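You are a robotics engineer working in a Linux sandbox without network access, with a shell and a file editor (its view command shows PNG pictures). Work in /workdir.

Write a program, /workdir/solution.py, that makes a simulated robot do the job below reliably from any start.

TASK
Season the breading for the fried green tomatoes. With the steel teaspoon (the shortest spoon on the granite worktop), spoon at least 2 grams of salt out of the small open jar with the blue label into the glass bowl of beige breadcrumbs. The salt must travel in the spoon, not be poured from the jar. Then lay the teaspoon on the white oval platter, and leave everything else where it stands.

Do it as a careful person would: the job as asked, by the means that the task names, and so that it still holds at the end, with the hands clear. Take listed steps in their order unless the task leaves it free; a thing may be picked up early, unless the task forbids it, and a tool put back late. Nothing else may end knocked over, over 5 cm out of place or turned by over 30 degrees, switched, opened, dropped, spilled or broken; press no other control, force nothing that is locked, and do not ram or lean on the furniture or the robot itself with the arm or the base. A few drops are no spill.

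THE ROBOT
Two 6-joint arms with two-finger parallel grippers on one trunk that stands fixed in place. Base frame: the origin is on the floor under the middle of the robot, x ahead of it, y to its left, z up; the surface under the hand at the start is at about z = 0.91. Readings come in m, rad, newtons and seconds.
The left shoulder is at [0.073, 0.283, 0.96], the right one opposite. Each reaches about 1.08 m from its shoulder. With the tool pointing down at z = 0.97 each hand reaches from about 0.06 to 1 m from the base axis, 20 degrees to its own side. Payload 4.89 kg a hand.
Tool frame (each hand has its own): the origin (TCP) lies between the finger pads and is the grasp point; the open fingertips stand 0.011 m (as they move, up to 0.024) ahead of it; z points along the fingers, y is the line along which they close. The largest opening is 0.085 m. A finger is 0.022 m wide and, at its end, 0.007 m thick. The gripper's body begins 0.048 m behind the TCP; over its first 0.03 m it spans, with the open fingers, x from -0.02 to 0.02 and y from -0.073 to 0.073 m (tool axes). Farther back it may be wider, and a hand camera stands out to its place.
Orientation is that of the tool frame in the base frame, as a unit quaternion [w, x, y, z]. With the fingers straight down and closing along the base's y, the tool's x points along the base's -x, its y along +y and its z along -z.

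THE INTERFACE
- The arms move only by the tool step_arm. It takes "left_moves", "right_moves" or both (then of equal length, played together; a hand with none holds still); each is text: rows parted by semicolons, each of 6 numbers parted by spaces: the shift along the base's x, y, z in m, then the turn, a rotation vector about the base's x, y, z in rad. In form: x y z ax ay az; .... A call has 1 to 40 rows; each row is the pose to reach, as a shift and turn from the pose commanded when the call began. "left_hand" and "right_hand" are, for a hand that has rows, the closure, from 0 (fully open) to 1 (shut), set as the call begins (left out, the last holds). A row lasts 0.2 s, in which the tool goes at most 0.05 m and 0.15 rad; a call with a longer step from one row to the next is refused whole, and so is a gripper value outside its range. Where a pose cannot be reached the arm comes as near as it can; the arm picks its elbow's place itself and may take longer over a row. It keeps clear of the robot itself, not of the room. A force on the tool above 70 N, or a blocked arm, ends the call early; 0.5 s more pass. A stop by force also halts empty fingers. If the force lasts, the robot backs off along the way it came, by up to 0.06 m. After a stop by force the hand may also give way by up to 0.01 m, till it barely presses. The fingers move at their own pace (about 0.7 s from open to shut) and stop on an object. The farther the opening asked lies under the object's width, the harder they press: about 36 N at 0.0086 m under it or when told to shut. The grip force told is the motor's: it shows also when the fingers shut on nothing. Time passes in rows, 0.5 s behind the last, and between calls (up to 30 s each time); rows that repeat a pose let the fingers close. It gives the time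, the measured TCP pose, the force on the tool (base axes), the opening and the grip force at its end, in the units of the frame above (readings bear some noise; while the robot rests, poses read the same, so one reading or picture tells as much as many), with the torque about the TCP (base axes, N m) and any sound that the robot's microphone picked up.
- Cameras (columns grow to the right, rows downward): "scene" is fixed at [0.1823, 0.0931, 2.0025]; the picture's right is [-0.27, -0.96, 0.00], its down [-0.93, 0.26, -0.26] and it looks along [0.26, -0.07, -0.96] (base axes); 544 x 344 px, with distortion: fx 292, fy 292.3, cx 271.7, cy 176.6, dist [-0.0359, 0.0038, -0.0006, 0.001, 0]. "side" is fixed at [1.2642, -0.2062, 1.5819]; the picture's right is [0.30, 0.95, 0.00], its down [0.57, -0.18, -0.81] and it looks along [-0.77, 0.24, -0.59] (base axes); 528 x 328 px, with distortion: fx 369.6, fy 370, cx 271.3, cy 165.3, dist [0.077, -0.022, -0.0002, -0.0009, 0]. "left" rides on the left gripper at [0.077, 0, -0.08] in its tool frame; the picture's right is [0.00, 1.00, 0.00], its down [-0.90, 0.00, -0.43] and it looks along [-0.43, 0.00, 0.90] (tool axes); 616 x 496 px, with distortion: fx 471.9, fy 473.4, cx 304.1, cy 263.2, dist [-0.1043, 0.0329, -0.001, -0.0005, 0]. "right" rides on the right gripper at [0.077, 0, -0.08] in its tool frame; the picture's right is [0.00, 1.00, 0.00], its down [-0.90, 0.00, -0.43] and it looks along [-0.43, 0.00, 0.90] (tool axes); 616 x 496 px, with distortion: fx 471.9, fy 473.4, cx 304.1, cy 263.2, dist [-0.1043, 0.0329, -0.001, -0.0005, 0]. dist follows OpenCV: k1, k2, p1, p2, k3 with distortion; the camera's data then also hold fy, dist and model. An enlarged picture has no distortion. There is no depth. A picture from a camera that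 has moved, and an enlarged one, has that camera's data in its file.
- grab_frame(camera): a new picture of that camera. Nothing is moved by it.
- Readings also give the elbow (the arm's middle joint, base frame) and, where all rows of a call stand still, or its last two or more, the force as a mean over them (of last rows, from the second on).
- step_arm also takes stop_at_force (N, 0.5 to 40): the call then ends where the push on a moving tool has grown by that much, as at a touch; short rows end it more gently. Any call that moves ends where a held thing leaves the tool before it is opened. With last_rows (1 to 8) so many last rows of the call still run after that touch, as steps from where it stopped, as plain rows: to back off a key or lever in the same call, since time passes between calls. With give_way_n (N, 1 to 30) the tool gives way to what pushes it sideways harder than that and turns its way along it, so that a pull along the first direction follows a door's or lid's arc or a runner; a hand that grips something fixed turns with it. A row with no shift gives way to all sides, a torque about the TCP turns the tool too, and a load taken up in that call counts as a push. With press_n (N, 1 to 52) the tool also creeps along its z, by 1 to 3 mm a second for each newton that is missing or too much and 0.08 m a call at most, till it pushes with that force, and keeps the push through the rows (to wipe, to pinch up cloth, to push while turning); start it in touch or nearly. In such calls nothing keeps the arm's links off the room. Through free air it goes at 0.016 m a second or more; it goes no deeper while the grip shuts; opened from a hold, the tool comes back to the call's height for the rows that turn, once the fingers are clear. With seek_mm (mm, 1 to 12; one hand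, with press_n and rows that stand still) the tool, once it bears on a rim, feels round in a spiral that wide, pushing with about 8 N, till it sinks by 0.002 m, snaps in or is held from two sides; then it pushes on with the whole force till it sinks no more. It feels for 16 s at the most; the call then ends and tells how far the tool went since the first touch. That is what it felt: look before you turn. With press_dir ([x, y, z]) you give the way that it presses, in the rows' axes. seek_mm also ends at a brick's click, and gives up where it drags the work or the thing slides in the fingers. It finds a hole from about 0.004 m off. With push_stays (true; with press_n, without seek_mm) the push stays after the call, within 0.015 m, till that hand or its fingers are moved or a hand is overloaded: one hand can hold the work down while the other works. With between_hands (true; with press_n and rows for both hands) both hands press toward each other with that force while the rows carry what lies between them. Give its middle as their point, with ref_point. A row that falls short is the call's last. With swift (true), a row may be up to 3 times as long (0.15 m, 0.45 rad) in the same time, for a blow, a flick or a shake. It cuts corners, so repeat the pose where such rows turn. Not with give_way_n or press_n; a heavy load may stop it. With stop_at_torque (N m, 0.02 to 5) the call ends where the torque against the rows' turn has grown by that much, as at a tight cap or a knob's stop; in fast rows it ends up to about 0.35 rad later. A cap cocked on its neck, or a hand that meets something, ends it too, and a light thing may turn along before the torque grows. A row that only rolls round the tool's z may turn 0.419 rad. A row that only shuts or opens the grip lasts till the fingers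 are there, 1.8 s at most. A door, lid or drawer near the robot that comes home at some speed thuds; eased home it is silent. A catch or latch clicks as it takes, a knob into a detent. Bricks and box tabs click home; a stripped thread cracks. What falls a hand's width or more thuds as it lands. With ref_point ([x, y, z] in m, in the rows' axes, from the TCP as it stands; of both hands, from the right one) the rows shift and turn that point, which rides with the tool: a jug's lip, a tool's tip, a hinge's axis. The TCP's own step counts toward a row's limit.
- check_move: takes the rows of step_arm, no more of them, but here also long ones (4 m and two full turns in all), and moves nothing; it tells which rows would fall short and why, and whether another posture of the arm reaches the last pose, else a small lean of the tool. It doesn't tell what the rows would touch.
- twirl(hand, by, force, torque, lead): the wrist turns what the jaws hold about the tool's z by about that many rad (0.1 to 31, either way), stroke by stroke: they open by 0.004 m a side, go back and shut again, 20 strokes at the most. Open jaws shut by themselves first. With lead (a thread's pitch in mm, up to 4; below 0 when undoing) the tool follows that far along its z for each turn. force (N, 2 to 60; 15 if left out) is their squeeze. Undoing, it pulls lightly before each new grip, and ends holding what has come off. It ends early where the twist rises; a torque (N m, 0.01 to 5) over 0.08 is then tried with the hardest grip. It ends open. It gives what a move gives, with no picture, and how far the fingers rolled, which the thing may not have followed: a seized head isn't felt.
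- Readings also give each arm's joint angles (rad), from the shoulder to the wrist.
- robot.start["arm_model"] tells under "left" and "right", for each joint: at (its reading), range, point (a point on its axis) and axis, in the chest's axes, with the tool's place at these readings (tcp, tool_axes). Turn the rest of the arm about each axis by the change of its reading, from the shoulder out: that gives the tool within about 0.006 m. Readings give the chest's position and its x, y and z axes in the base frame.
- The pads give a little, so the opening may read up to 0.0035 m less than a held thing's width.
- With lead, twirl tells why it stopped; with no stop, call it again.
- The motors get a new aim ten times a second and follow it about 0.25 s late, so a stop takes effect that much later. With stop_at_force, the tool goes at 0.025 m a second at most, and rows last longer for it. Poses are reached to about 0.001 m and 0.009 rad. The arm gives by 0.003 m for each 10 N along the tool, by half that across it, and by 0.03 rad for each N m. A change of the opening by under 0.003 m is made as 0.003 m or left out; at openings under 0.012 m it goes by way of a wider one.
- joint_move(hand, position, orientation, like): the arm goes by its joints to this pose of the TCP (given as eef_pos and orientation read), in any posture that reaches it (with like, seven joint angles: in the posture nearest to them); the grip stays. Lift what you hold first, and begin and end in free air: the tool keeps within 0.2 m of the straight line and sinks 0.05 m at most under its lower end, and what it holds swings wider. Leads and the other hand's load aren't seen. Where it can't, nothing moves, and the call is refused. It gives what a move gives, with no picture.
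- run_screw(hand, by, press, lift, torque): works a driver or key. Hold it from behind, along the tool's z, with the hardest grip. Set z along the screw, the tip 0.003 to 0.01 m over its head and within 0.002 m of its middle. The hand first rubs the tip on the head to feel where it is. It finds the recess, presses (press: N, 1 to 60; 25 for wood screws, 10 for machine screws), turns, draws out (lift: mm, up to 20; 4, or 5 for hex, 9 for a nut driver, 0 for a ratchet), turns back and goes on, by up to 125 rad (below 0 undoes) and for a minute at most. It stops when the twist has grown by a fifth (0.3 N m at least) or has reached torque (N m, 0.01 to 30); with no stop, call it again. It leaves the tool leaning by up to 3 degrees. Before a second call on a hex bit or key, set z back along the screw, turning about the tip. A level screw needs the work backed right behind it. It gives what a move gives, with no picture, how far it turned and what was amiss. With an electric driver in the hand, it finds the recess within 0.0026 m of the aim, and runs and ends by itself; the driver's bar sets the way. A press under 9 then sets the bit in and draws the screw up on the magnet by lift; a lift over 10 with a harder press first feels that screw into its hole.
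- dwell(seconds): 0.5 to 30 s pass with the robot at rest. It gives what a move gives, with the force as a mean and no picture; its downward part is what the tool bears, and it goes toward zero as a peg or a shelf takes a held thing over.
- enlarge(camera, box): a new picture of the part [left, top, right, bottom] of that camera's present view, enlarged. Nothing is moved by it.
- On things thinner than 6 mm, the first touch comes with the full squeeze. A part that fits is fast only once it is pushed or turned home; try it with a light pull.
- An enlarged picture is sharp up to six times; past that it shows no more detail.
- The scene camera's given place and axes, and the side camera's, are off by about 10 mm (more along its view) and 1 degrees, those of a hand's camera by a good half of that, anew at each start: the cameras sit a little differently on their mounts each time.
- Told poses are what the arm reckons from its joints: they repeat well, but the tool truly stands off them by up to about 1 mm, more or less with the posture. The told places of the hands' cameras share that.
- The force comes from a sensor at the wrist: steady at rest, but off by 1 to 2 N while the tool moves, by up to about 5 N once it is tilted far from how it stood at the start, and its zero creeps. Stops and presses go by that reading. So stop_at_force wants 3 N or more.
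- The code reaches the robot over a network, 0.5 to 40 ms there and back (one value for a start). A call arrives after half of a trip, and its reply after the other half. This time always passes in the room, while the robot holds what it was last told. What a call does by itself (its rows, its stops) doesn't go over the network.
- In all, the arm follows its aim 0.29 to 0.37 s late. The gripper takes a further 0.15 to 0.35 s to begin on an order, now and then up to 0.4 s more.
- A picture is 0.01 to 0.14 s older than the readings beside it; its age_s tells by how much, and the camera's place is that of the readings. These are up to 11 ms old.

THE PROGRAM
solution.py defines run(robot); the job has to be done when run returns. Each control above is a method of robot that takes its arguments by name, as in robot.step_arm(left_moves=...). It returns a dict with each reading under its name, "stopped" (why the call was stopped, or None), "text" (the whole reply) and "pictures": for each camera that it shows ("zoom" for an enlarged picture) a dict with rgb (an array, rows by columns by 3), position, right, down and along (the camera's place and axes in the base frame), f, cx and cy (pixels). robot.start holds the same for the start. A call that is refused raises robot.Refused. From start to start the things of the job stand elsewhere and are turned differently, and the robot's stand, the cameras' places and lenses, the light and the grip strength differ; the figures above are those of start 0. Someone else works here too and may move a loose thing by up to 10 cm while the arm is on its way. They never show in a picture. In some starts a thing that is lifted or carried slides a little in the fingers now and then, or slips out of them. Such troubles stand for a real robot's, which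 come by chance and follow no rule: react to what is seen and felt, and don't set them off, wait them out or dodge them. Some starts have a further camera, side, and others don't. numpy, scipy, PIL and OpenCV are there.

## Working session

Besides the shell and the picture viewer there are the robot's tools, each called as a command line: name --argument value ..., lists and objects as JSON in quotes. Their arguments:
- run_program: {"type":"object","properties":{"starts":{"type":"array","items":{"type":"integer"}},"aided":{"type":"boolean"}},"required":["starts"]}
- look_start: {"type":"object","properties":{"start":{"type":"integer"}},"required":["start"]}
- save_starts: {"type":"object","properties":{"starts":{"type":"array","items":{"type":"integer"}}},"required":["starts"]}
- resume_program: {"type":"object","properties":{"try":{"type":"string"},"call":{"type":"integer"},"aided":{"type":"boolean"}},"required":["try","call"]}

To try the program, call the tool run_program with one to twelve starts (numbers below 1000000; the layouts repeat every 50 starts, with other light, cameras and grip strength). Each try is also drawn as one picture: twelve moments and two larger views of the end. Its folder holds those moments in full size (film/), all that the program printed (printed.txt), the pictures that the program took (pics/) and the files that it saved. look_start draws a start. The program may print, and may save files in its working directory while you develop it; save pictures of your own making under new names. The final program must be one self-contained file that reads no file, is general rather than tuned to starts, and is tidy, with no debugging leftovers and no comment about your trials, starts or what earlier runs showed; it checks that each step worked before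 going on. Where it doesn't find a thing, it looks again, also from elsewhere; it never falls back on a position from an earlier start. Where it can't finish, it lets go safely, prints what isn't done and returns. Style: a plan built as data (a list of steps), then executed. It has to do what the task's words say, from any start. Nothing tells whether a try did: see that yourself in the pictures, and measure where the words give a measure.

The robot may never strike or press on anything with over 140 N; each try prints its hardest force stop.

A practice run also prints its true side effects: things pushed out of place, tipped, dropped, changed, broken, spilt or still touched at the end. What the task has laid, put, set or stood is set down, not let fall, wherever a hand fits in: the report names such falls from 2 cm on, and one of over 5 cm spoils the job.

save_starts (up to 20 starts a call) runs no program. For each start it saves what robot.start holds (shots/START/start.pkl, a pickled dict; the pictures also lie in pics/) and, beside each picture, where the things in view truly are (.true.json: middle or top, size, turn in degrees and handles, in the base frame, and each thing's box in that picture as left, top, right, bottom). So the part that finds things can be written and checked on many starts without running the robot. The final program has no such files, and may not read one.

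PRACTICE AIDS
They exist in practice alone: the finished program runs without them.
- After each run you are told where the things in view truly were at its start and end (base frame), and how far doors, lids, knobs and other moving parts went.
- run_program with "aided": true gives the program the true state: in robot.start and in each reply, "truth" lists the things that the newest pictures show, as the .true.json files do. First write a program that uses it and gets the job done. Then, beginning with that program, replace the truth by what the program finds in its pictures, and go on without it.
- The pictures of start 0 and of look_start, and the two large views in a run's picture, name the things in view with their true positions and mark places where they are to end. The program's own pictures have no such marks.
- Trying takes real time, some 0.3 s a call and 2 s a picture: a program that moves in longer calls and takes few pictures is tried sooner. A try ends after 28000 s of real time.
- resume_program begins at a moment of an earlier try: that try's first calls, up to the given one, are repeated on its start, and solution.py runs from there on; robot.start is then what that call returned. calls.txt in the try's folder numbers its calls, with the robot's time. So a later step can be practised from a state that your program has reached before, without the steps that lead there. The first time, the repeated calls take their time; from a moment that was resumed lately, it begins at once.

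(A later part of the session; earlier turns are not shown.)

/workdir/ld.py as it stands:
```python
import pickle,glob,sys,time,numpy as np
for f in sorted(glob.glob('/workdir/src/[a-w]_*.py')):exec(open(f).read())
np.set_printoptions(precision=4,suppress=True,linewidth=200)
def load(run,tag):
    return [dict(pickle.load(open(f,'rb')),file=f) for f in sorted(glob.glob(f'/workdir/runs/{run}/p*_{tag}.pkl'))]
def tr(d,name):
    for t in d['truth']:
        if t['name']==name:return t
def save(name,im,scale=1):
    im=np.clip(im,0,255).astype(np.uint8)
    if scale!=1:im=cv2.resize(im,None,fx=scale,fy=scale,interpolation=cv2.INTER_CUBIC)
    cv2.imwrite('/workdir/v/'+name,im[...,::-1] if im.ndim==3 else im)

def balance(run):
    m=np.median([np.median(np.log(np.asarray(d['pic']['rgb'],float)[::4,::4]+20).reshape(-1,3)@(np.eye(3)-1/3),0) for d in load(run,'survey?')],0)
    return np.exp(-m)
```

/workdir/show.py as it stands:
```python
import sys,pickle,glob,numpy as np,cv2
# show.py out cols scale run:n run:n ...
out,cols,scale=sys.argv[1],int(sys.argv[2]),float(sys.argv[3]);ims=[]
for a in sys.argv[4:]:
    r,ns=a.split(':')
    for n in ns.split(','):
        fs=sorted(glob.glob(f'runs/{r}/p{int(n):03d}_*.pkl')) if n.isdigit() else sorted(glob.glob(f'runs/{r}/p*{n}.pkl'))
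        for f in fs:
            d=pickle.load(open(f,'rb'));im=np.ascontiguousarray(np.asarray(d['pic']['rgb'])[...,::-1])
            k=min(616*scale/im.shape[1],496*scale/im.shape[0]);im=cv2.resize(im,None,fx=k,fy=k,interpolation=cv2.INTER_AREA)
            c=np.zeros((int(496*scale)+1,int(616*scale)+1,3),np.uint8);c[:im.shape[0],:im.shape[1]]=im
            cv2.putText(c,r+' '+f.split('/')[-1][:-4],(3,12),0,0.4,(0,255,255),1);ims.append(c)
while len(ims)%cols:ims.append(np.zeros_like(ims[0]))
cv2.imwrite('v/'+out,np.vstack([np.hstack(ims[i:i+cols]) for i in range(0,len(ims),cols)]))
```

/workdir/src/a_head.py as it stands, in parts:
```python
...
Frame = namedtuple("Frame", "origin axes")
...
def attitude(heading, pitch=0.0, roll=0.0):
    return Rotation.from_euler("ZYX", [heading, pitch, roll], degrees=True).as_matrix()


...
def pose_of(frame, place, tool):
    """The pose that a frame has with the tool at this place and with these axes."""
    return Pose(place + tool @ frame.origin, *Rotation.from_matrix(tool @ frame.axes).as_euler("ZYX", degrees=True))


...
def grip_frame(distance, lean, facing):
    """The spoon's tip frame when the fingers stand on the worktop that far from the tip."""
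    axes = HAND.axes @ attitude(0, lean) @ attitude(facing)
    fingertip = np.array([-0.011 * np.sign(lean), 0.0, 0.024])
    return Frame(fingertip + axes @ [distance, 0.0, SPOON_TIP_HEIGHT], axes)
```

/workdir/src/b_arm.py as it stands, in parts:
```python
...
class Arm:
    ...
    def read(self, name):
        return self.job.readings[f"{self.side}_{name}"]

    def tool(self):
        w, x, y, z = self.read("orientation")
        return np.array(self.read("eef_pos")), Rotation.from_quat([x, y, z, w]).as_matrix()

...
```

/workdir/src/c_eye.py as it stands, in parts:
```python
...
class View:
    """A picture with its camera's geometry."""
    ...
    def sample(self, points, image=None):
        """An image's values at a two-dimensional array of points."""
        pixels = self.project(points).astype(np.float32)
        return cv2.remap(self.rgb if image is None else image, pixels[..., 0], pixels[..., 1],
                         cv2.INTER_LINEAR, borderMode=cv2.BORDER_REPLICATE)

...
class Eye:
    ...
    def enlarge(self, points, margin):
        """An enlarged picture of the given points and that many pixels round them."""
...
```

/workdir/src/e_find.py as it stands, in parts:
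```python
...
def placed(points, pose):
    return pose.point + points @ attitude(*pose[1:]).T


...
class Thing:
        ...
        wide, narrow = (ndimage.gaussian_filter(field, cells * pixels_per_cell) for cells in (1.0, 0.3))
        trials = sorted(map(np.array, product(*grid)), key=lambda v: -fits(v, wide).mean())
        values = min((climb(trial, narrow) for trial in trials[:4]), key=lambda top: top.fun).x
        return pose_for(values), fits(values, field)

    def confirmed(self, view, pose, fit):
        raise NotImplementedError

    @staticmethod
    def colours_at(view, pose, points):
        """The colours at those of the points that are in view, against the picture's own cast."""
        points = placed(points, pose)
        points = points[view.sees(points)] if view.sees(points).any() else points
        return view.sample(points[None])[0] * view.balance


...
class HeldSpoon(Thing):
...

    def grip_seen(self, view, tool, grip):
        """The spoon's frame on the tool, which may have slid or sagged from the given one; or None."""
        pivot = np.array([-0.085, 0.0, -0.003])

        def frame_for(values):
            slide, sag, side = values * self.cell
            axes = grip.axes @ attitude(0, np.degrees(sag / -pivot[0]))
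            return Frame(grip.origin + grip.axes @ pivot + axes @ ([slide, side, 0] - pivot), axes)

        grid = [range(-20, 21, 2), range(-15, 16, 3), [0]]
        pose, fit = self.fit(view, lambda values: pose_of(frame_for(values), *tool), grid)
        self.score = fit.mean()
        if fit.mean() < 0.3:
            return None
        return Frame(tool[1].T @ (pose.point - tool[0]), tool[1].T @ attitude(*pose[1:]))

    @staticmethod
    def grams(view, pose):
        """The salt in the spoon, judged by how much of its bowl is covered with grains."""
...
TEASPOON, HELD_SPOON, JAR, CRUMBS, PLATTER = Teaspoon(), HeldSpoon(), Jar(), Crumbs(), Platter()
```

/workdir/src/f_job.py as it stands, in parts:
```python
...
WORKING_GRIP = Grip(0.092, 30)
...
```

```bash
cd /workdir && for s in 4 19 7; do echo "#### $s"; grep -v "None $" runs/017_start$s/log.txt | tail -n +8 | cut -c1-190 | sed 's/ the teaspoon//; s/notice //'; done; python3 show.py a.png 7 0.45 017_start4:held_zoom 017_start19:held_zoom 017_start7:held_zoom
```

```text
#### 4
27 == take t=42
30 teaspoon ([0.41, -0.126, 0.92], 38) [-0.7, 0.2, 0.2, 'tilt', 0, -9]
33 teaspoon ([0.41, -0.126, 0.92], 39) [-0.7, 0.0, 0.6, 'tilt', 0, -5]
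43 held [ 1.3 -0.5 -1.5] score 0.78 g 0.47 w 0.0073 43.0 err [-0.5  0.9 -0.3] tilt 1 vs 1.0 jar [0.516, 0.002, 0.942] 0
43 == fill with salt t=67
48 salt jar ([0.515, 0.002, 0.91], 0) [-1.2, 0.2]
49 held [ 1.3 -0.1 -0.5] score 0.51 g 0.76 w 0.0073 43.0 err [-0.9 -0.3 -0.8] tilt 10 vs 9.7 jar [0.516, 0.002, 0.942] 0
55 held [ 1.4 -0.  -1.3] score 0.47 g 3.58 w 0.0073 42.8 err [-0.3  0.1 -0. ] tilt 8 vs -7.2 jar [0.516, 0.002, 0.942] 0
55 == empty over the breadcrumbs t=87
62 bowl of breadcrumbs ([0.821, 0.185, 0.91], 0) [-0.1, 1.3]
63 held [ 1.   0.  -0.8] score 0.72 g 3.08 w 0.0073 42.5 err [-0.7  0.2 -0.3] tilt 9 vs -8.4 jar [0.516, 0.002, 0.942] 0
68 held [ 1.1  0.5 -1.7] score 0.87 g 0.23 w 0.0073 42.7 err [-0.7 -0.1 -0.2] tilt 8 vs -7.2 jar [0.516, 0.002, 0.942] 0
68 == fill with salt t=106
73 salt jar ([0.515, 0.002, 0.91], 0) [-1.4, 0.1]
74 held [ 1.1  0.4 -2.4] score 0.55 g 0.67 w 0.0073 42.7 err [-0.6 -0.5 -0.3] tilt 10 vs 10.4 jar [0.516, 0.002, 0.942] 0
80 held [-3.   0.6 -2.7] score 0.48 g 1.24 w 0.0073 42.8 err [-0.1 -0.7 -1. ] tilt 9 vs -7.8 jar [0.515, 0.001, 0.942] 0
80 == empty over the breadcrumbs t=127
87 bowl of breadcrumbs ([0.82, 0.185, 0.91], 0) [-0.5, 1.2]
88 held [-14.5   0.3 -10.2] score 0.90 g 0.58 w 0.0063 41.4 err [-1.  -0.2 -1.5] tilt 5 vs -2.2 jar [0.515, 0.001, 0.942] 0
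93 held [-29.1   0.2 -13.3] score 0.87 g 0.27 w 0.0056 40.6 err [-0.8  0.2 -2. ] tilt 6 vs -3.8 jar [0.515, 0.001, 0.942] 0
93 == put down for a new grip t=146
102 == level t=159
105 teaspoon ([0.409, -0.126, 0.92], 39) [-0.6, -0.0, 0.7, 'tilt', 0, -3]
108 teaspoon ([0.409, -0.126, 0.92], 39) [-0.3, 0.2, 1.0, 'tilt', 0, -3]
115 == take t=174
120 teaspoon ([0.41, -0.127, 0.92], 39) [-0.9, -0.2, 0.8, 'tilt', 5, 6]
123 teaspoon ([0.409, -0.127, 0.92], 39) [-1.0, -0.1, 1.4, 'tilt', 5, -3]
133 held [-1.5  0.5 -3.5] score 0.84 g 0.42 w 0.0073 43.1 err [-0.8  0.  -1.1] tilt 4 vs 2.6 jar [0.515, 0.001, 0.942] 0
133 == fill with salt t=192
138 salt jar ([0.514, 0.002, 0.91], 0) [-0.9, 1.0]
139 held [-1.5  0.4 -3. ] score 0.51 g 0.74 w 0.0073 42.4 err [-0.6 -0.7 -0.6] tilt 10 vs 9.9 jar [0.515, 0.001, 0.942] 0
145 held [-3.4  0.5 -4.9] score 0.47 g 1.42 w 0.0073 42.6 err [-0.6 -0.6 -1.6] tilt 9 vs -6.8 jar [0.515, 0.001, 0.942] 0
145 == empty over the breadcrumbs t=213
152 bowl of breadcrumbs ([0.82, 0.185, 0.91], 0) [-0.8, 1.1]
153 held [-3.6  0.4 -4.6] score 0.82 g 0.77 w 0.0073 42.6 err [-1.3 -0.  -1.1] tilt 10 vs -8.3 jar [0.515, 0.001, 0.942] 0
158 held [-3.7  0.4 -4.4] score 0.86 g 0.26 w 0.0073 42.5 err [-0.5 -0.2 -1.6] tilt 10 vs -8.1 jar [0.515, 0.001, 0.942] 0
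158 == lay on the platter t=232
163 platter ([0.32, 0.3, 0.91], 90) [0.2, -0.1]
164 held [-3.8  0.5 -4.5] score 0.89 g 0.72 w 0.0073 42.9 err [ 0.1 -0.4 -1.1] tilt 3 vs 0.3 jar [0.515, 0.001, 0.942] 0
174 platter ([0.32, 0.3, 0.91], 90) [-0.5, 0.0]
175 teaspoon ([0.321, 0.369, 0.926], 90) [-0.0, 0.2, 0.1, 'tilt', 4, 0]
#### 19
29 == turn within reach t=42
32 teaspoon ([0.379, -0.163, 0.92], 93) [-0.5, -0.1, -0.3, 'tilt', 0, -5]
35 teaspoon ([0.379, -0.163, 0.92], 93) [-0.7, -0.0, -0.3, 'tilt', 0, -4]
53 == take t=75
56 teaspoon ([0.427, -0.177, 0.92], 53) [-0.1, 0.2, 0.2, 'tilt', 0, -7]
59 teaspoon ([0.427, -0.177, 0.92], 53) [0.3, 0.2, 0.4, 'tilt', 0, -2]
69 held [-0.5 -0.  -1.6] score 0.85 g 0.68 w 0.0072 30.5 err [-0.4 -0.5 -1.4] tilt 0 vs 1.2 jar [0.526, -0.079, 0.942] 0
69 == fill with salt t=92
74 salt jar ([0.526, -0.078, 0.911], 0) [-0.2, 0.5]
75 held [-0.6  0.1 -1.4] score 0.56 g 0.49 w 0.0072 30.3 err [-0.9 -0.2 -0.6] tilt 9 vs 10.0 jar [0.526, -0.079, 0.942] 0
81 held [-0.4 -0.  -1.5] score 0.59 g 2.80 w 0.0072 30.6 err [-0.  -0.3 -1.5] tilt 9 vs -7.9 jar [0.527, -0.078, 0.942] 0
81 == empty over the breadcrumbs t=112
91 bowl of breadcrumbs ([0.871, 0.085, 0.911], 0) [0.3, 1.4]
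96 bowl of breadcrumbs ([0.871, 0.085, 0.911], 0) [-0.1, 1.4]
97 held [-0.7  0.  -1.4] score 0.74 g 3.22 w 0.0072 30.6 err [ 0.9 -0.1 -0.7] tilt 9 vs -8.1 jar [0.527, -0.078, 0.942] 0
102 held [-0.7  0.  -1.4] score 0.85 g 0.27 w 0.0072 31.2 err [ 0.9 -0.7 -0.7] tilt 9 vs -8.2 jar [0.527, -0.078, 0.942] 0
102 == fill with salt t=137
107 salt jar ([0.526, -0.077, 0.911], 0) [-0.7, 0.6]
108 held [-0.6  0.2 -2. ] score 0.56 g 0.52 w 0.0072 30.8 err [ 0.1 -0.8 -0.7] tilt 9 vs 10.3 jar [0.527, -0.078, 0.942] 0
114 held [-0.6  0.  -1.4] score 0.53 g 2.21 w 0.0072 30.7 err [-0.8 -0.3 -1.3] tilt 9 vs -8.5 jar [0.527, -0.078, 0.942] 0
114 == empty over the breadcrumbs t=158
121 bowl of breadcrumbs ([0.871, 0.085, 0.911], 0) [-0.1, 1.2]
122 held [-0.8  0.1 -1.9] score 0.73 g 1.73 w 0.0072 30.9 err [ 0.9 -0.1 -1.7] tilt 9 vs -7.6 jar [0.527, -0.078, 0.942] 0
127 held [-0.6  0.  -1.7] score 0.86 g 0.27 w 0.0072 31.2 err [ 0.4 -0.2 -1.8] tilt 9 vs -8.2 jar [0.527, -0.078, 0.942] 0
127 == lay on the platter t=177
132 platter ([0.37, 0.2, 0.911], 90) [-0.5, 0.2]
133 held [-0.7  0.  -1.7] score 0.85 g 0.95 w 0.0072 30.6 err [-0.3 -0.2 -0.7] tilt 1 vs -0.1 jar [0.527, -0.078, 0.942] 0
143 platter ([0.37, 0.2, 0.911], 90) [-0.1, 0.2]
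144 teaspoon ([0.369, 0.27, 0.926], 90) [-0.7, 0.3, -0.1, 'tilt', 0, -6]
#### 7
28 == turn within reach t=43
31 teaspoon ([0.468, -0.273, 0.92], 310) [0.2, -0.8, 0.1, 'tilt', 0, -4]
34 teaspoon ([0.468, -0.274, 0.92], 309) [1.2, -0.1, -1.2, 'tilt', 0, -3]
52 == take t=76
56 teaspoon ([0.491, -0.231, 0.92], 350) [0.6, 0.4, 0.6, 'tilt', 13, -18]
59 teaspoon ([0.491, -0.231, 0.92], 350) [-0.1, 0.7, 0.7, 'tilt', 13, -18]
69 held [ 3.9 -2.1 -8.5] score 0.51 g 0.56 w 0.0072 28.9 err [-3.8  1.6  1.2] tilt 13 vs 5.5 jar [0.574, 0.014, 0.942] 0
69 == fill with salt t=99
74 salt jar ([0.574, 0.014, 0.91], 0) [-0.1, -0.3]
75 held [ 0.2 -0.3  5.5] score 0.39 g 1.14 w 0.0072 28.6 err [-0.1 -0.4 -0.8] tilt 14 vs 0.7 jar [0.574, 0.014, 0.942] 0
81 held [ 0.2 -0.3  5.5] score 0.27 g 0.00 w 0.0072 28.6 err [ 0.3 -0.5  0.1] tilt 15 vs -8.3 jar [0.574, 0.013, 0.942] 0
81 == empty over the breadcrumbs t=121
88 bowl of breadcrumbs ([0.871, 0.185, 0.91], 0) [-0.4, 1.0]
89 held [ 0.3 -1.2  5.6] score 0.42 g 3.92 w 0.0072 28.5 err [-0.9  0.1 -0.5] tilt 16 vs -7.9 jar [0.574, 0.013, 0.942] 0
94 held [ 3.5 -2.9 -7.3] score 0.58 g 0.38 w 0.0072 28.1 err [-3.5  1.4  1.2] tilt 16 vs 0.3 jar [0.574, 0.013, 0.942] 0
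94 == fill with salt t=140
99 salt jar ([0.574, 0.013, 0.91], 0) [-0.4, 0.3]
100 held [-1.9 -3.8  4.2] score 0.41 g 1.31 w 0.0072 28.8 err [ 2.1  2.8 -0.3] tilt 17 vs 1.9 jar [0.574, 0.013, 0.942] 0
106 held [-12.5  -2.4  16.9] score 0.33 g 5.08 w 0.0028 23.4 err [ 8.6 -0.5 -2.3] tilt 86 vs -18.5 jar [0.581, 0.018, 0.944] 6
106 == empty over the breadcrumbs t=161
113 bowl of breadcrumbs ([0.871, 0.185, 0.91], 0) [0.1, 0.8]
114 held [-0.5 -1.  16. ] score 0.33 g 0.29 w 0.0028 23.5 err [-2.8 -1.7 -1.7] tilt 88 vs -5.9 jar [0.582, 0.02, 0.942] 0
119 held [ 2.  -1.7  9.6] score 0.32 g 0.50 w 0.0028 23.6 err [-3.8 -1.2 -0.4] tilt 88 vs -3.4 jar [0.582, 0.02, 0.942] 0
119 == put down for a new grip t=180
128 == level t=194
131 teaspoon ([0.476, -0.263, 0.92], 331) [0.0, -0.5, 0.5, 'tilt', 18, 17]
131 !! Trouble('the teaspoon is not where it was')
131 == level t=195
134 teaspoon ([0.476, -0.263, 0.92], 331) [0.1, -0.6, 0.4, 'tilt', 18, 17]
137 teaspoon ([0.476, -0.263, 0.92], 331) [0.0, -0.6, 0.5, 'tilt', 18, 17]
144 == take t=212
149 teaspoon ([0.477, -0.261, 0.92], 332) [0.2, -1.3, 0.7, 'tilt', 5, 1]
152 teaspoon ([0.476, -0.261, 0.92], 332) [-0.1, -0.9, 0.5, 'tilt', 5, 1]
162 held [-0.1  0.5 -1.8] score 0.72 g 0.37 w 0.0072 29.1 err [-0.4  0.2 -0.1] tilt 6 vs 1.3 jar [0.582, 0.02, 0.942] 0
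162 == fill with salt t=230
167 salt jar ([0.582, 0.02, 0.91], 0) [0.3, -0.0]
170 salt jar ([0.582, 0.02, 0.91], 0) [0.1, 0.0]
171 held [-0.3  0.2 -0.5] score 0.52 g 0.80 w 0.0072 28.2 err [-0.3  0.5 -0.7] tilt 10 vs 8.9 jar [0.582, 0.02, 0.942] 0
177 held [ 0.1  0.7 -2.2] score 0.56 g 3.27 w 0.0072 28.9 err [-0.5 -0.6 -0.1] tilt 10 vs -7.0 jar [0.582, 0.02, 0.942] 0
177 == empty over the breadcrumbs t=255
184 bowl of breadcrumbs ([0.872, 0.185, 0.91], 0) [0.6, 1.3]
185 held [-0.2  0.5 -2.7] score 0.61 g 2.84 w 0.0072 28.8 err [ 0.3 -0.5 -0. ] tilt 11 vs -7.5 jar [0.582, 0.02, 0.942] 0
190 held [-0.   0.7 -2.1] score 0.68 g 0.27 w 0.0072 28.7 err [-0.4 -0.6 -0.8] tilt 11 vs -8.6 jar [0.582, 0.02, 0.942] 0
190 == lay on the platter t=273
195 platter ([0.37, 0.299, 0.91], 90) [-0.2, -0.8]
196 held [-0.3  0.6 -1.8] score 0.84 g 1.00 w 0.0072 29.3 err [-0.4  0.1 -0.8] tilt 6 vs -0.3 jar [0.582, 0.02, 0.942] 0
206 platter ([0.37, 0.299, 0.91], 90) [-0.5, -0.6]
207 teaspoon ([0.37, 0.368, 0.926], 90) [0.2, -0.8, -0.1, 'tilt', 5, 1]
```

View /workdir/v/a.png

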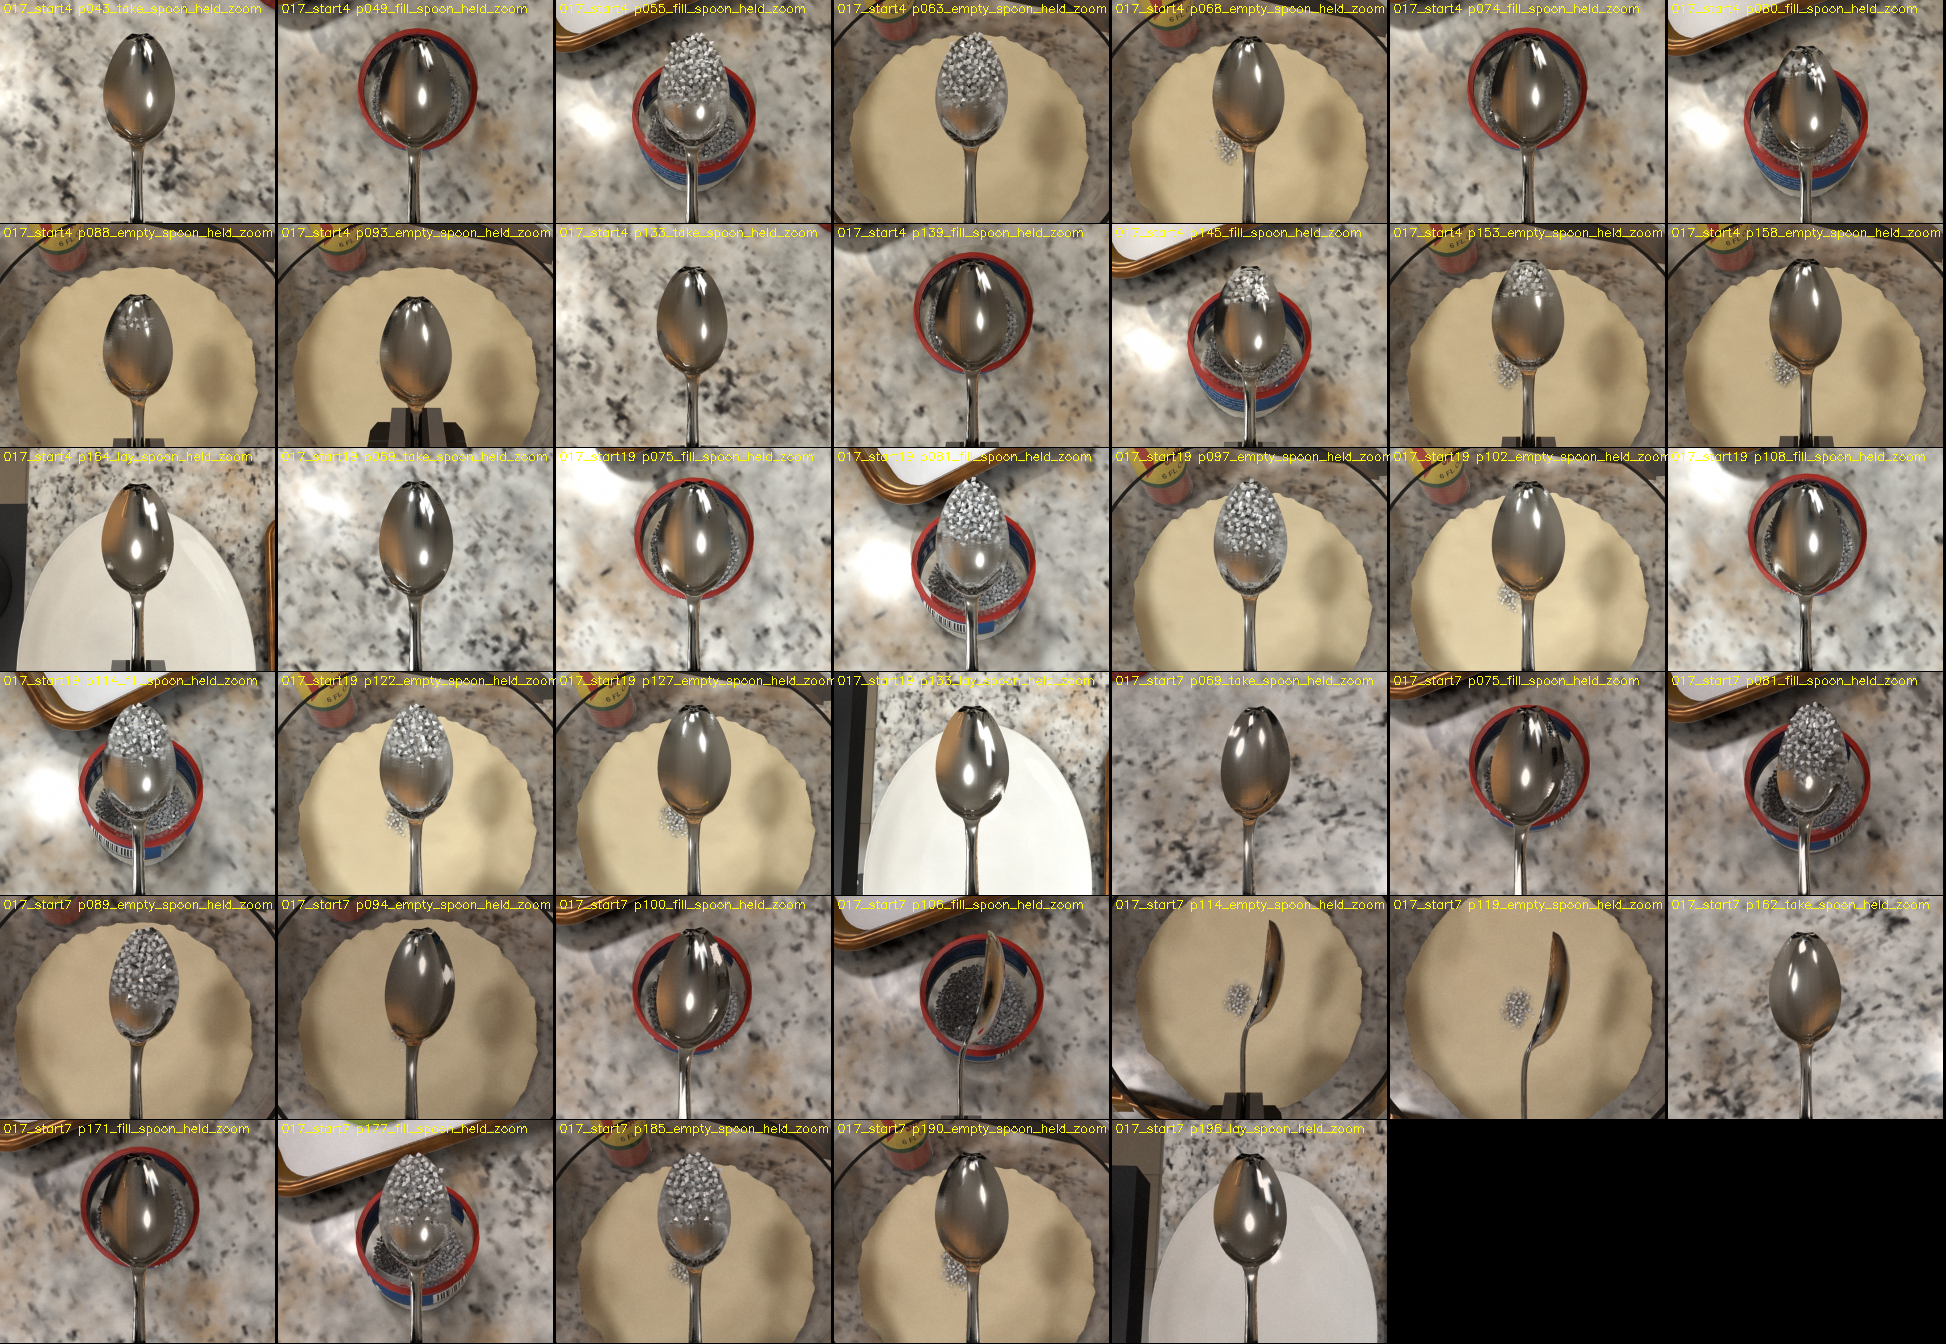

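```bash
cd /workdir && python3 - <<'E'
def sub(p,a,b):
    s=open(p).read();assert s.count(a)==1,(p,a,s.count(a));open(p,'w').write(s.replace(a,b))
p='src/e_find.py';s=open(p).read()
a=s.index('    def grip_seen');b=s.index('    @staticmethod\n    def grams')
s=s[:a]+'''    def grip_seen(self, view, tool, grip):
        """The spoon's frame on the tool, which may have slid, sagged or rolled from the given one; or None."""
        pivot, handle = np.array([-0.087, 0.0, -0.004]), attitude(0, -12)[:, 0]

        def frame_for(values):
            slide, sag, side, roll = values * self.cell
            turn = attitude(0, np.degrees(sag / -pivot[0])) @ Rotation.from_rotvec(70 * roll * handle).as_matrix()
            origin = pivot + [0, 0.0015 * np.tanh(side / 0.0015), 0] + turn @ ([slide, 0, 0] - pivot)
            return Frame(grip.origin + grip.axes @ origin, grip.axes @ turn)

        grid = [range(-32, 17, 2), range(-12, 25, 4), [0], (-4, 0, 4)]
        pose, fit = self.fit(view, lambda values: pose_of(frame_for(values), *tool), grid)
        self.score = fit.mean()
        if fit.mean() < 0.3:
            return None
        return Frame(tool[1].T @ (pose.point - tool[0]), tool[1].T @ attitude(*pose[1:]))

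'''+s[b:]
open(p,'w').write(s)
E
cat > t21.py <<'E'
exec(open('/workdir/ld.py').read())
def tool_of(d,v):
    told=View(v.picture);o,ax=d['eye'];tool=Rotation.from_matrix(told.axes@ax.T).as_matrix();return told.origin-tool@o,tool
W=grip_frame(*WORKING_GRIP)
if __name__=='__main__':
  for run in sys.argv[1:]:
    for d in load(run,'*held_zoom'):
        v=View(d['pic'],d['mount'],d['balance']);t=tr(d,'teaspoon');tool=tool_of(d,v);t0=time.time()
        g=HELD_SPOON.grip_seen(v,tool,W)
        if g is None:print(d['file'][-38:-14],'None %.2f'%HELD_SPOON.score,t['tilt']);continue
        P=pose_of(g,*tool);c=placed(np.array([-0.07,0,-0.0026]),P);rel=Rotation.from_matrix(W.axes.T@g.axes).as_euler('ZYX',degrees=True)
        print(d['file'][-38:-14],'%.2f'%HELD_SPOON.score,np.round(W.axes.T@(g.origin-W.origin)*1000,1),'roll %.0f'%rel[2],'err',np.round(attitude(*P[1:]).T@(np.array(t['centre'])-c)*1000,1),'tilt',t['tilt'],round(np.degrees(np.arccos(attitude(*P[1:])[2,2]))),'g %.2f'%HELD_SPOON.grams(v,P),'%.1fs'%(time.time()-t0))
E
python3 t21.py 017_start7 017_start4 015_start4
```

```text
7_start7/p069_take_spoon 0.75 [ 0.9 -2.6 -2.8] roll -13 err [-0.4 -0.6 -0. ] tilt 13 13 g 0.52 0.3s
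7_start7/p075_fill_spoon 0.47 [-0.8  4.1 -6.5] roll 14 err [ 1.1 -1.3  1. ] tilt 14 17 g 0.51 0.3s
7_start7/p081_fill_spoon 0.50 [ 0.8 -3.6 -2.6] roll -17 err [ 0.1 -0.7  0.8] tilt 15 16 g 4.00 0.2s
_start7/p089_empty_spoon 0.74 [ 0.3 -3.7 -1.6] roll -16 err [-0.2 -0.6 -0. ] tilt 16 16 g 3.69 0.2s
_start7/p094_empty_spoon 0.87 [ 0.5 -3.5 -0. ] roll -15 err [-0.4 -0.5 -0.6] tilt 16 16 g 0.43 0.2s
7_start7/p100_fill_spoon 0.49 [-1.6  3.6 -1.7] roll 12 err [ 2.3 -1.9  0.3] tilt 17 14 g 0.74 0.3s
7_start7/p106_fill_spoon 0.52 [-4.2  0.9 -5.3] roll -2 err [ 3.3 -4.2  1.1] tilt 86 2 g 4.62 0.3s
_start7/p114_empty_spoon 0.45 [-3.  -8.   3.1] roll -40 err [ 1.5 -1.  -1.7] tilt 88 41 g 1.49 0.4s
_start7/p119_empty_spoon 0.38 [ 5.4 -6.7 -9.6] roll -29 err [-6.8 -2.9  0.4] tilt 88 31 g 0.78 0.3s
7_start7/p162_take_spoon 0.83 [-0.   0.8 -1.9] roll 3 err [-0.6  0.9 -0.6] tilt 6 4 g 0.37 0.3s
7_start7/p171_fill_spoon 0.42 [ 0.6 -4.3 -0. ] roll -19 err [-1.2  1.6 -0.5] tilt 10 21 g 0.88 0.3s
7_start7/p177_fill_spoon 0.63 [ 0.1  0.9 -2.2] roll 3 err [-0.4 -0.2 -0.1] tilt 10 8 g 3.27 0.3s
_start7/p185_empty_spoon 0.72 [-0.2  0.9 -2.5] roll 3 err [ 0.   0.3 -0.2] tilt 11 8 g 2.86 0.3s
_start7/p190_empty_spoon 0.86 [-0.   1.  -2.2] roll 4 err [-0.3  0.  -0.8] tilt 11 9 g 0.29 0.3s
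17_start7/p196_lay_spoon 0.90 [-0.3  0.9 -1.9] roll 3 err [-0.2  0.5 -0.8] tilt 6 3 g 0.99 0.3s
7_start4/p043_take_spoon 0.87 [ 1.3 -0.8 -1.5] roll -3 err [-0.2 -0.  -0.1] tilt 1 3 g 0.47 0.3s
7_start4/p049_fill_spoon 0.46 [ 2.5 -4.3 -3.5] roll -17 err [-1.7 -0.4  0.2] tilt 10 20 g 0.54 0.3s
7_start4/p055_fill_spoon 0.50 [ 1.3 -0.2 -1.4] roll -2 err [ 0.1 -0.9  0.1] tilt 8 7 g 3.56 0.2s
_start4/p063_empty_spoon 0.76 [ 1.  -0.1 -0.8] roll -2 err [-0.1 -0.4 -0.2] tilt 9 8 g 3.08 0.2s
_start4/p068_empty_spoon 0.90 [ 1.1  0.7 -1.6] roll 2 err [-0.  -0.4 -0.2] tilt 8 8 g 0.23 0.2s
7_start4/p074_fill_spoon 0.46 [-1.8 -4.7  6. ] roll -19 err [ 2.1  0.6 -1.5] tilt 10 20 g 0.75 0.2s
7_start4/p080_fill_spoon 0.48 [ 0.1  0.6 -8.2] roll 2 err [-3.2 -1.2  0.6] tilt 9 5 g 1.36 0.2s
_start4/p088_empty_spoon 0.91 [-14.5   0.5 -10. ] roll 1 err [-0.1 -0.7 -1.2] tilt 5 3 g 0.60 0.2s
_start4/p093_empty_spoon 0.87 [-29.2   0.3 -13. ] roll 1 err [ 0.1 -0.5 -2.8] tilt 6 3 g 0.27 0.2s
7_start4/p133_take_spoon 0.88 [-1.5  0.7 -3.2] roll 2 err [-0.1 -0.5 -1. ] tilt 4 3 g 0.42 0.2s
7_start4/p139_fill_spoon 0.46 [ 1.1 -4.7 -5.6] roll -19 err [-3.  -0.5 -0.3] tilt 10 23 g 0.75 0.3s
7_start4/p145_fill_spoon 0.50 [-3.4  0.7 -4.9] roll 3 err [-0.2 -0.7 -1.1] tilt 9 7 g 1.43 0.3s
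_start4/p153_empty_spoon 0.84 [-3.7  0.6 -4.3] roll 2 err [-0.2 -0.7 -0.9] tilt 10 9 g 0.78 0.3s
_start4/p158_empty_spoon 0.88 [-3.7  0.6 -4.3] roll 2 err [ 0.  -0.4 -1.1] tilt 10 8 g 0.26 0.3s
17_start4/p164_lay_spoon 0.89 [-3.8  0.6 -4.4] roll 1 err [ 0.3 -0.9 -0.7] tilt 3 2 g 0.72 0.3s
5_start4/p061_take_spoon 0.75 [ 5.7  2.7 -1.3] roll 12 err [ 0.6 -0.1  0.7] tilt 18 13 g 0.64 0.4s
```

```bash
cd /workdir && cat > t22.py <<'E'
exec(open('/workdir/t21.py').read().split("if __name__")[0])
ims=[]
for a in sys.argv[1:]:
    run,ns=a.split(':')
    for n in ns.split(','):
        d=pickle.load(open(glob.glob(f'runs/{run}/p{int(n):03d}_*')[0],'rb'))
        v=View(d['pic'],d['mount'],d['balance']);tool=tool_of(d,v);P=pose_of(HELD_SPOON.grip_seen(v,tool,W),*tool)
        cell=0.00015
        al,ac=np.meshgrid(np.arange(-0.004,0.046,cell),np.arange(0.017,-0.017,-cell),indexing='ij')
        im=v.sample(placed(np.stack([-al,ac,np.full_like(al,-0.002)],-1),P)).copy()
        cv2.putText(im,f'{run[-3:]}:{n} {HELD_SPOON.grams(v,P):.1f}',(2,325),0,0.5,(255,0,0),1);ims.append(im)
while len(ims)%7:ims.append(ims[0]*0)
save('a.png',np.vstack([np.hstack(ims[i:i+7]) for i in range(0,len(ims),7)]))
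print(v.rgb.shape)
E
python3 t22.py 017_start4:63,88,153,158 017_start19:97,122,127 017_start7:89,94,185,190,196,162
```

```text
(500, 616, 3)
```

View /workdir/v/a.png

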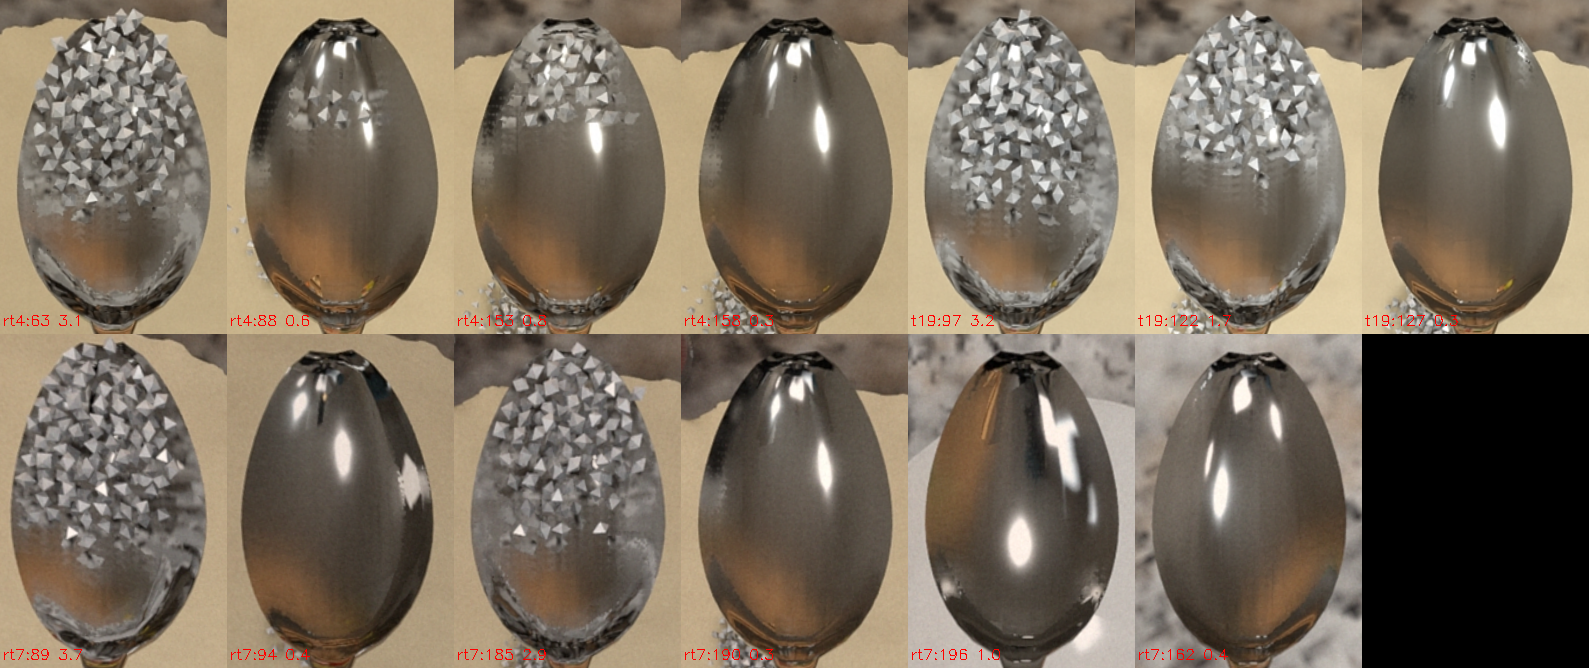

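```bash
cd /workdir && cat > solution.py <<'E'
import pickle
def run(robot):
    r=robot.enlarge(camera='left',box=[200,0,420,200])
E
```

```text
(no output)
```

resume_program --try "017_start4" --call 63

```text
start 4: the program ran to its end; ended at 94 s after 1 calls; force stops 0; side effects: spilled 3 ml or g; teaspoon is still touched; something was spilt; picture: runs/018_start4/film.png
truly, at the start (base frame, m): teaspoon middle [0.356, -0.17, 0.917], turned 38.0 degrees; salt jar middle [0.516, 0.002, 0.942], turned 52.0 degrees; crumb bowl middle [0.821, 0.184, 0.956], turned -90.0 degrees; serving platter middle [0.32, 0.3, 0.924], turned -90.0 degrees; salt jar cap middle [0.57, -0.15, 0.918], turned -90.0 degrees; green tomato slice middle [0.544, 0.403, 0.92], turned -121.0 degrees; glass lid middle [0.82, -0.187, 1.093], turned -109.0 degrees; green tomato slice middle [0.554, 0.324, 0.92], turned -168.0 degrees; green tomato slice middle [0.653, 0.393, 0.92], turned 51.0 degrees; baking tray middle [0.591, 0.274, 0.922], turned -92.0 degrees; paper towel middle [0.591, 0.273, 0.914], its own corners [[0.484, 0.452, 0.915], [0.474, 0.1, 0.914], [0.698, 0.094, 0.914], [0.708, 0.446, 0.914]], 100% lying open; green tomato slice middle [0.663, 0.307, 0.92], turned 4.0 degrees; green tomato slice middle [0.543, 0.244, 0.92], turned 145.0 degrees; electric skillet middle [0.818, -0.181, 0.992], turned -90.0 degrees; green tomato slice middle [0.666, 0.235, 0.921], turned -43.0 degrees; bamboo board middle [0.795, -0.194, 0.919], turned -90.0 degrees
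truly, at the end (base frame, m): teaspoon middle [0.757, 0.168, 1.029], turned 14.0 degrees; salt jar middle [0.516, 0.002, 0.942], turned 52.0 degrees; crumb bowl middle [0.821, 0.184, 0.956], turned -90.0 degrees; serving platter middle [0.32, 0.3, 0.924], turned -90.0 degrees; green tomato slice middle [0.656, 0.159, 0.92], turned -90.0 degrees; green tomato slice middle [0.666, 0.235, 0.921], turned -43.0 degrees; green tomato slice middle [0.663, 0.307, 0.92], turned 4.0 degrees; green tomato slice middle [0.55, 0.159, 0.92], turned 98.0 degrees; baking tray middle [0.591, 0.274, 0.922], turned -92.0 degrees; paper towel middle [0.591, 0.273, 0.914], its own corners [[0.484, 0.452, 0.915], [0.474, 0.1, 0.914], [0.698, 0.094, 0.914], [0.708, 0.446, 0.914]], 100% lying open; hot sauce cap middle [0.918, 0.275, 1.077], turned -52.0 degrees; hot sauce bottle middle [0.918, 0.275, 0.995], turned -52.0 degrees; green tomato slice middle [0.543, 0.244, 0.92], turned 145.0 degrees; buttermilk bowl middle [0.822, 0.379, 0.949], turned -90.0 degrees; dial thermometer middle [0.893, -0.109, 1.029], turned 169.0 degrees; green tomato slice middle [0.554, 0.324, 0.92], turned -168.0 degrees
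```

resume_program --try "017_start19" --call 122

```text
start 19: the program ran to its end; ended at 165 s after 1 calls; force stops 0; side effects: teaspoon is still touched; something was spilt; picture: runs/019_start19/film.png
truly, at the start (base frame, m): teaspoon middle [0.383, -0.233, 0.917], turned 93.0 degrees; salt jar middle [0.526, -0.079, 0.942], turned -177.0 degrees; crumb bowl middle [0.871, 0.084, 0.956], turned -90.0 degrees; serving platter middle [0.37, 0.2, 0.924], turned -90.0 degrees; green tomato slice middle [0.604, 0.224, 0.92], turned -168.0 degrees; green tomato slice middle [0.593, 0.144, 0.92], turned 145.0 degrees; green tomato slice middle [0.594, 0.303, 0.92], turned -121.0 degrees; salt jar cap middle [0.62, -0.25, 0.918], turned -90.0 degrees; baking tray middle [0.641, 0.174, 0.922], turned -92.0 degrees; paper towel middle [0.641, 0.173, 0.914], its own corners [[0.534, 0.352, 0.915], [0.524, 0.0, 0.914], [0.748, -0.006, 0.914], [0.758, 0.346, 0.914]], 100% lying open; green tomato slice middle [0.6, 0.059, 0.92], turned 98.0 degrees; green tomato slice middle [0.713, 0.207, 0.92], turned 4.0 degrees; green tomato slice middle [0.703, 0.292, 0.92], turned 51.0 degrees; green tomato slice middle [0.716, 0.135, 0.921], turned -43.0 degrees; green tomato slice middle [0.706, 0.059, 0.92], turned -90.0 degrees; glass lid middle [0.87, -0.287, 1.093], turned -109.0 degrees
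truly, at the end (base frame, m): teaspoon middle [0.816, 0.076, 1.029], turned 9.0 degrees; salt jar middle [0.527, -0.078, 0.942], turned -177.0 degrees; crumb bowl middle [0.871, 0.084, 0.956], turned -90.0 degrees; serving platter middle [0.37, 0.2, 0.924], turned -90.0 degrees; green tomato slice middle [0.706, 0.059, 0.92], turned -90.0 degrees; green tomato slice middle [0.716, 0.135, 0.921], turned -43.0 degrees; green tomato slice middle [0.713, 0.207, 0.92], turned 4.0 degrees; hot sauce cap middle [0.968, 0.175, 1.077], turned -52.0 degrees; hot sauce bottle middle [0.968, 0.175, 0.995], turned -52.0 degrees; baking tray middle [0.641, 0.174, 0.922], turned -92.0 degrees; paper towel middle [0.641, 0.173, 0.914], its own corners [[0.534, 0.352, 0.915], [0.524, 0.0, 0.914], [0.748, -0.006, 0.914], [0.758, 0.346, 0.914]], 100% lying open; green tomato slice middle [0.6, 0.059, 0.92], turned 98.0 degrees; green tomato slice middle [0.593, 0.144, 0.92], turned 145.0 degrees; buttermilk bowl middle [0.872, 0.279, 0.949], turned -90.0 degrees; dial thermometer middle [0.943, -0.209, 1.029], turned 169.0 degrees; green tomato slice middle [0.703, 0.292, 0.92], turned 51.0 degrees
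```

resume_program --try "017_start7" --call 185

```text
start 7: the program ran to its end; ended at 262 s after 1 calls; force stops 0; side effects: teaspoon is still touched; something was spilt; picture: runs/020_start7/film.png
truly, at the start (base frame, m): teaspoon middle [0.423, -0.219, 0.917], turned -50.0 degrees; salt jar middle [0.574, 0.014, 0.942], turned -87.0 degrees; crumb bowl middle [0.871, 0.184, 0.956], turned -90.0 degrees; serving platter middle [0.37, 0.3, 0.924], turned -90.0 degrees; green tomato slice middle [0.604, 0.324, 0.92], turned -168.0 degrees; green tomato slice middle [0.594, 0.403, 0.92], turned -121.0 degrees; green tomato slice middle [0.593, 0.244, 0.92], turned 145.0 degrees; baking tray middle [0.641, 0.274, 0.922], turned -92.0 degrees; paper towel middle [0.641, 0.273, 0.914], its own corners [[0.534, 0.452, 0.915], [0.524, 0.1, 0.914], [0.748, 0.094, 0.914], [0.758, 0.446, 0.914]], 100% lying open; green tomato slice middle [0.703, 0.392, 0.92], turned 51.0 degrees; green tomato slice middle [0.713, 0.307, 0.92], turned 4.0 degrees; green tomato slice middle [0.6, 0.159, 0.92], turned 98.0 degrees; green tomato slice middle [0.716, 0.235, 0.921], turned -43.0 degrees; salt jar cap middle [0.62, -0.15, 0.918], turned -90.0 degrees; green tomato slice middle [0.706, 0.159, 0.92], turned -90.0 degrees; dredging fork middle [0.555, 0.65, 0.921], turned -86.0 degrees
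truly, at the end (base frame, m): teaspoon middle [0.816, 0.168, 1.029], turned 16.0 degrees; salt jar middle [0.582, 0.02, 0.942], turned -93.0 degrees; crumb bowl middle [0.871, 0.184, 0.956], turned -90.0 degrees; serving platter middle [0.37, 0.3, 0.924], turned -90.0 degrees; green tomato slice middle [0.706, 0.159, 0.92], turned -90.0 degrees; green tomato slice middle [0.716, 0.235, 0.921], turned -43.0 degrees; green tomato slice middle [0.713, 0.307, 0.92], turned 4.0 degrees; hot sauce cap middle [0.968, 0.275, 1.077], turned -52.0 degrees; hot sauce bottle middle [0.968, 0.275, 0.995], turned -52.0 degrees; baking tray middle [0.641, 0.274, 0.922], turned -92.0 degrees; green tomato slice middle [0.6, 0.159, 0.92], turned 98.0 degrees; paper towel middle [0.641, 0.273, 0.914], its own corners [[0.534, 0.452, 0.915], [0.524, 0.1, 0.914], [0.748, 0.094, 0.914], [0.758, 0.446, 0.914]], 100% lying open; green tomato slice middle [0.593, 0.244, 0.92], turned 145.0 degrees; buttermilk bowl middle [0.872, 0.379, 0.949], turned -90.0 degrees; dial thermometer middle [0.943, -0.109, 1.029], turned 169.0 degrees; green tomato slice middle [0.703, 0.392, 0.92], turned 51.0 degrees
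truly, parts that move: heat dial turns from 0 (shut) to 220 (open) degrees: 40 at the start, 40 to 40 on the way, 40 at the end
```

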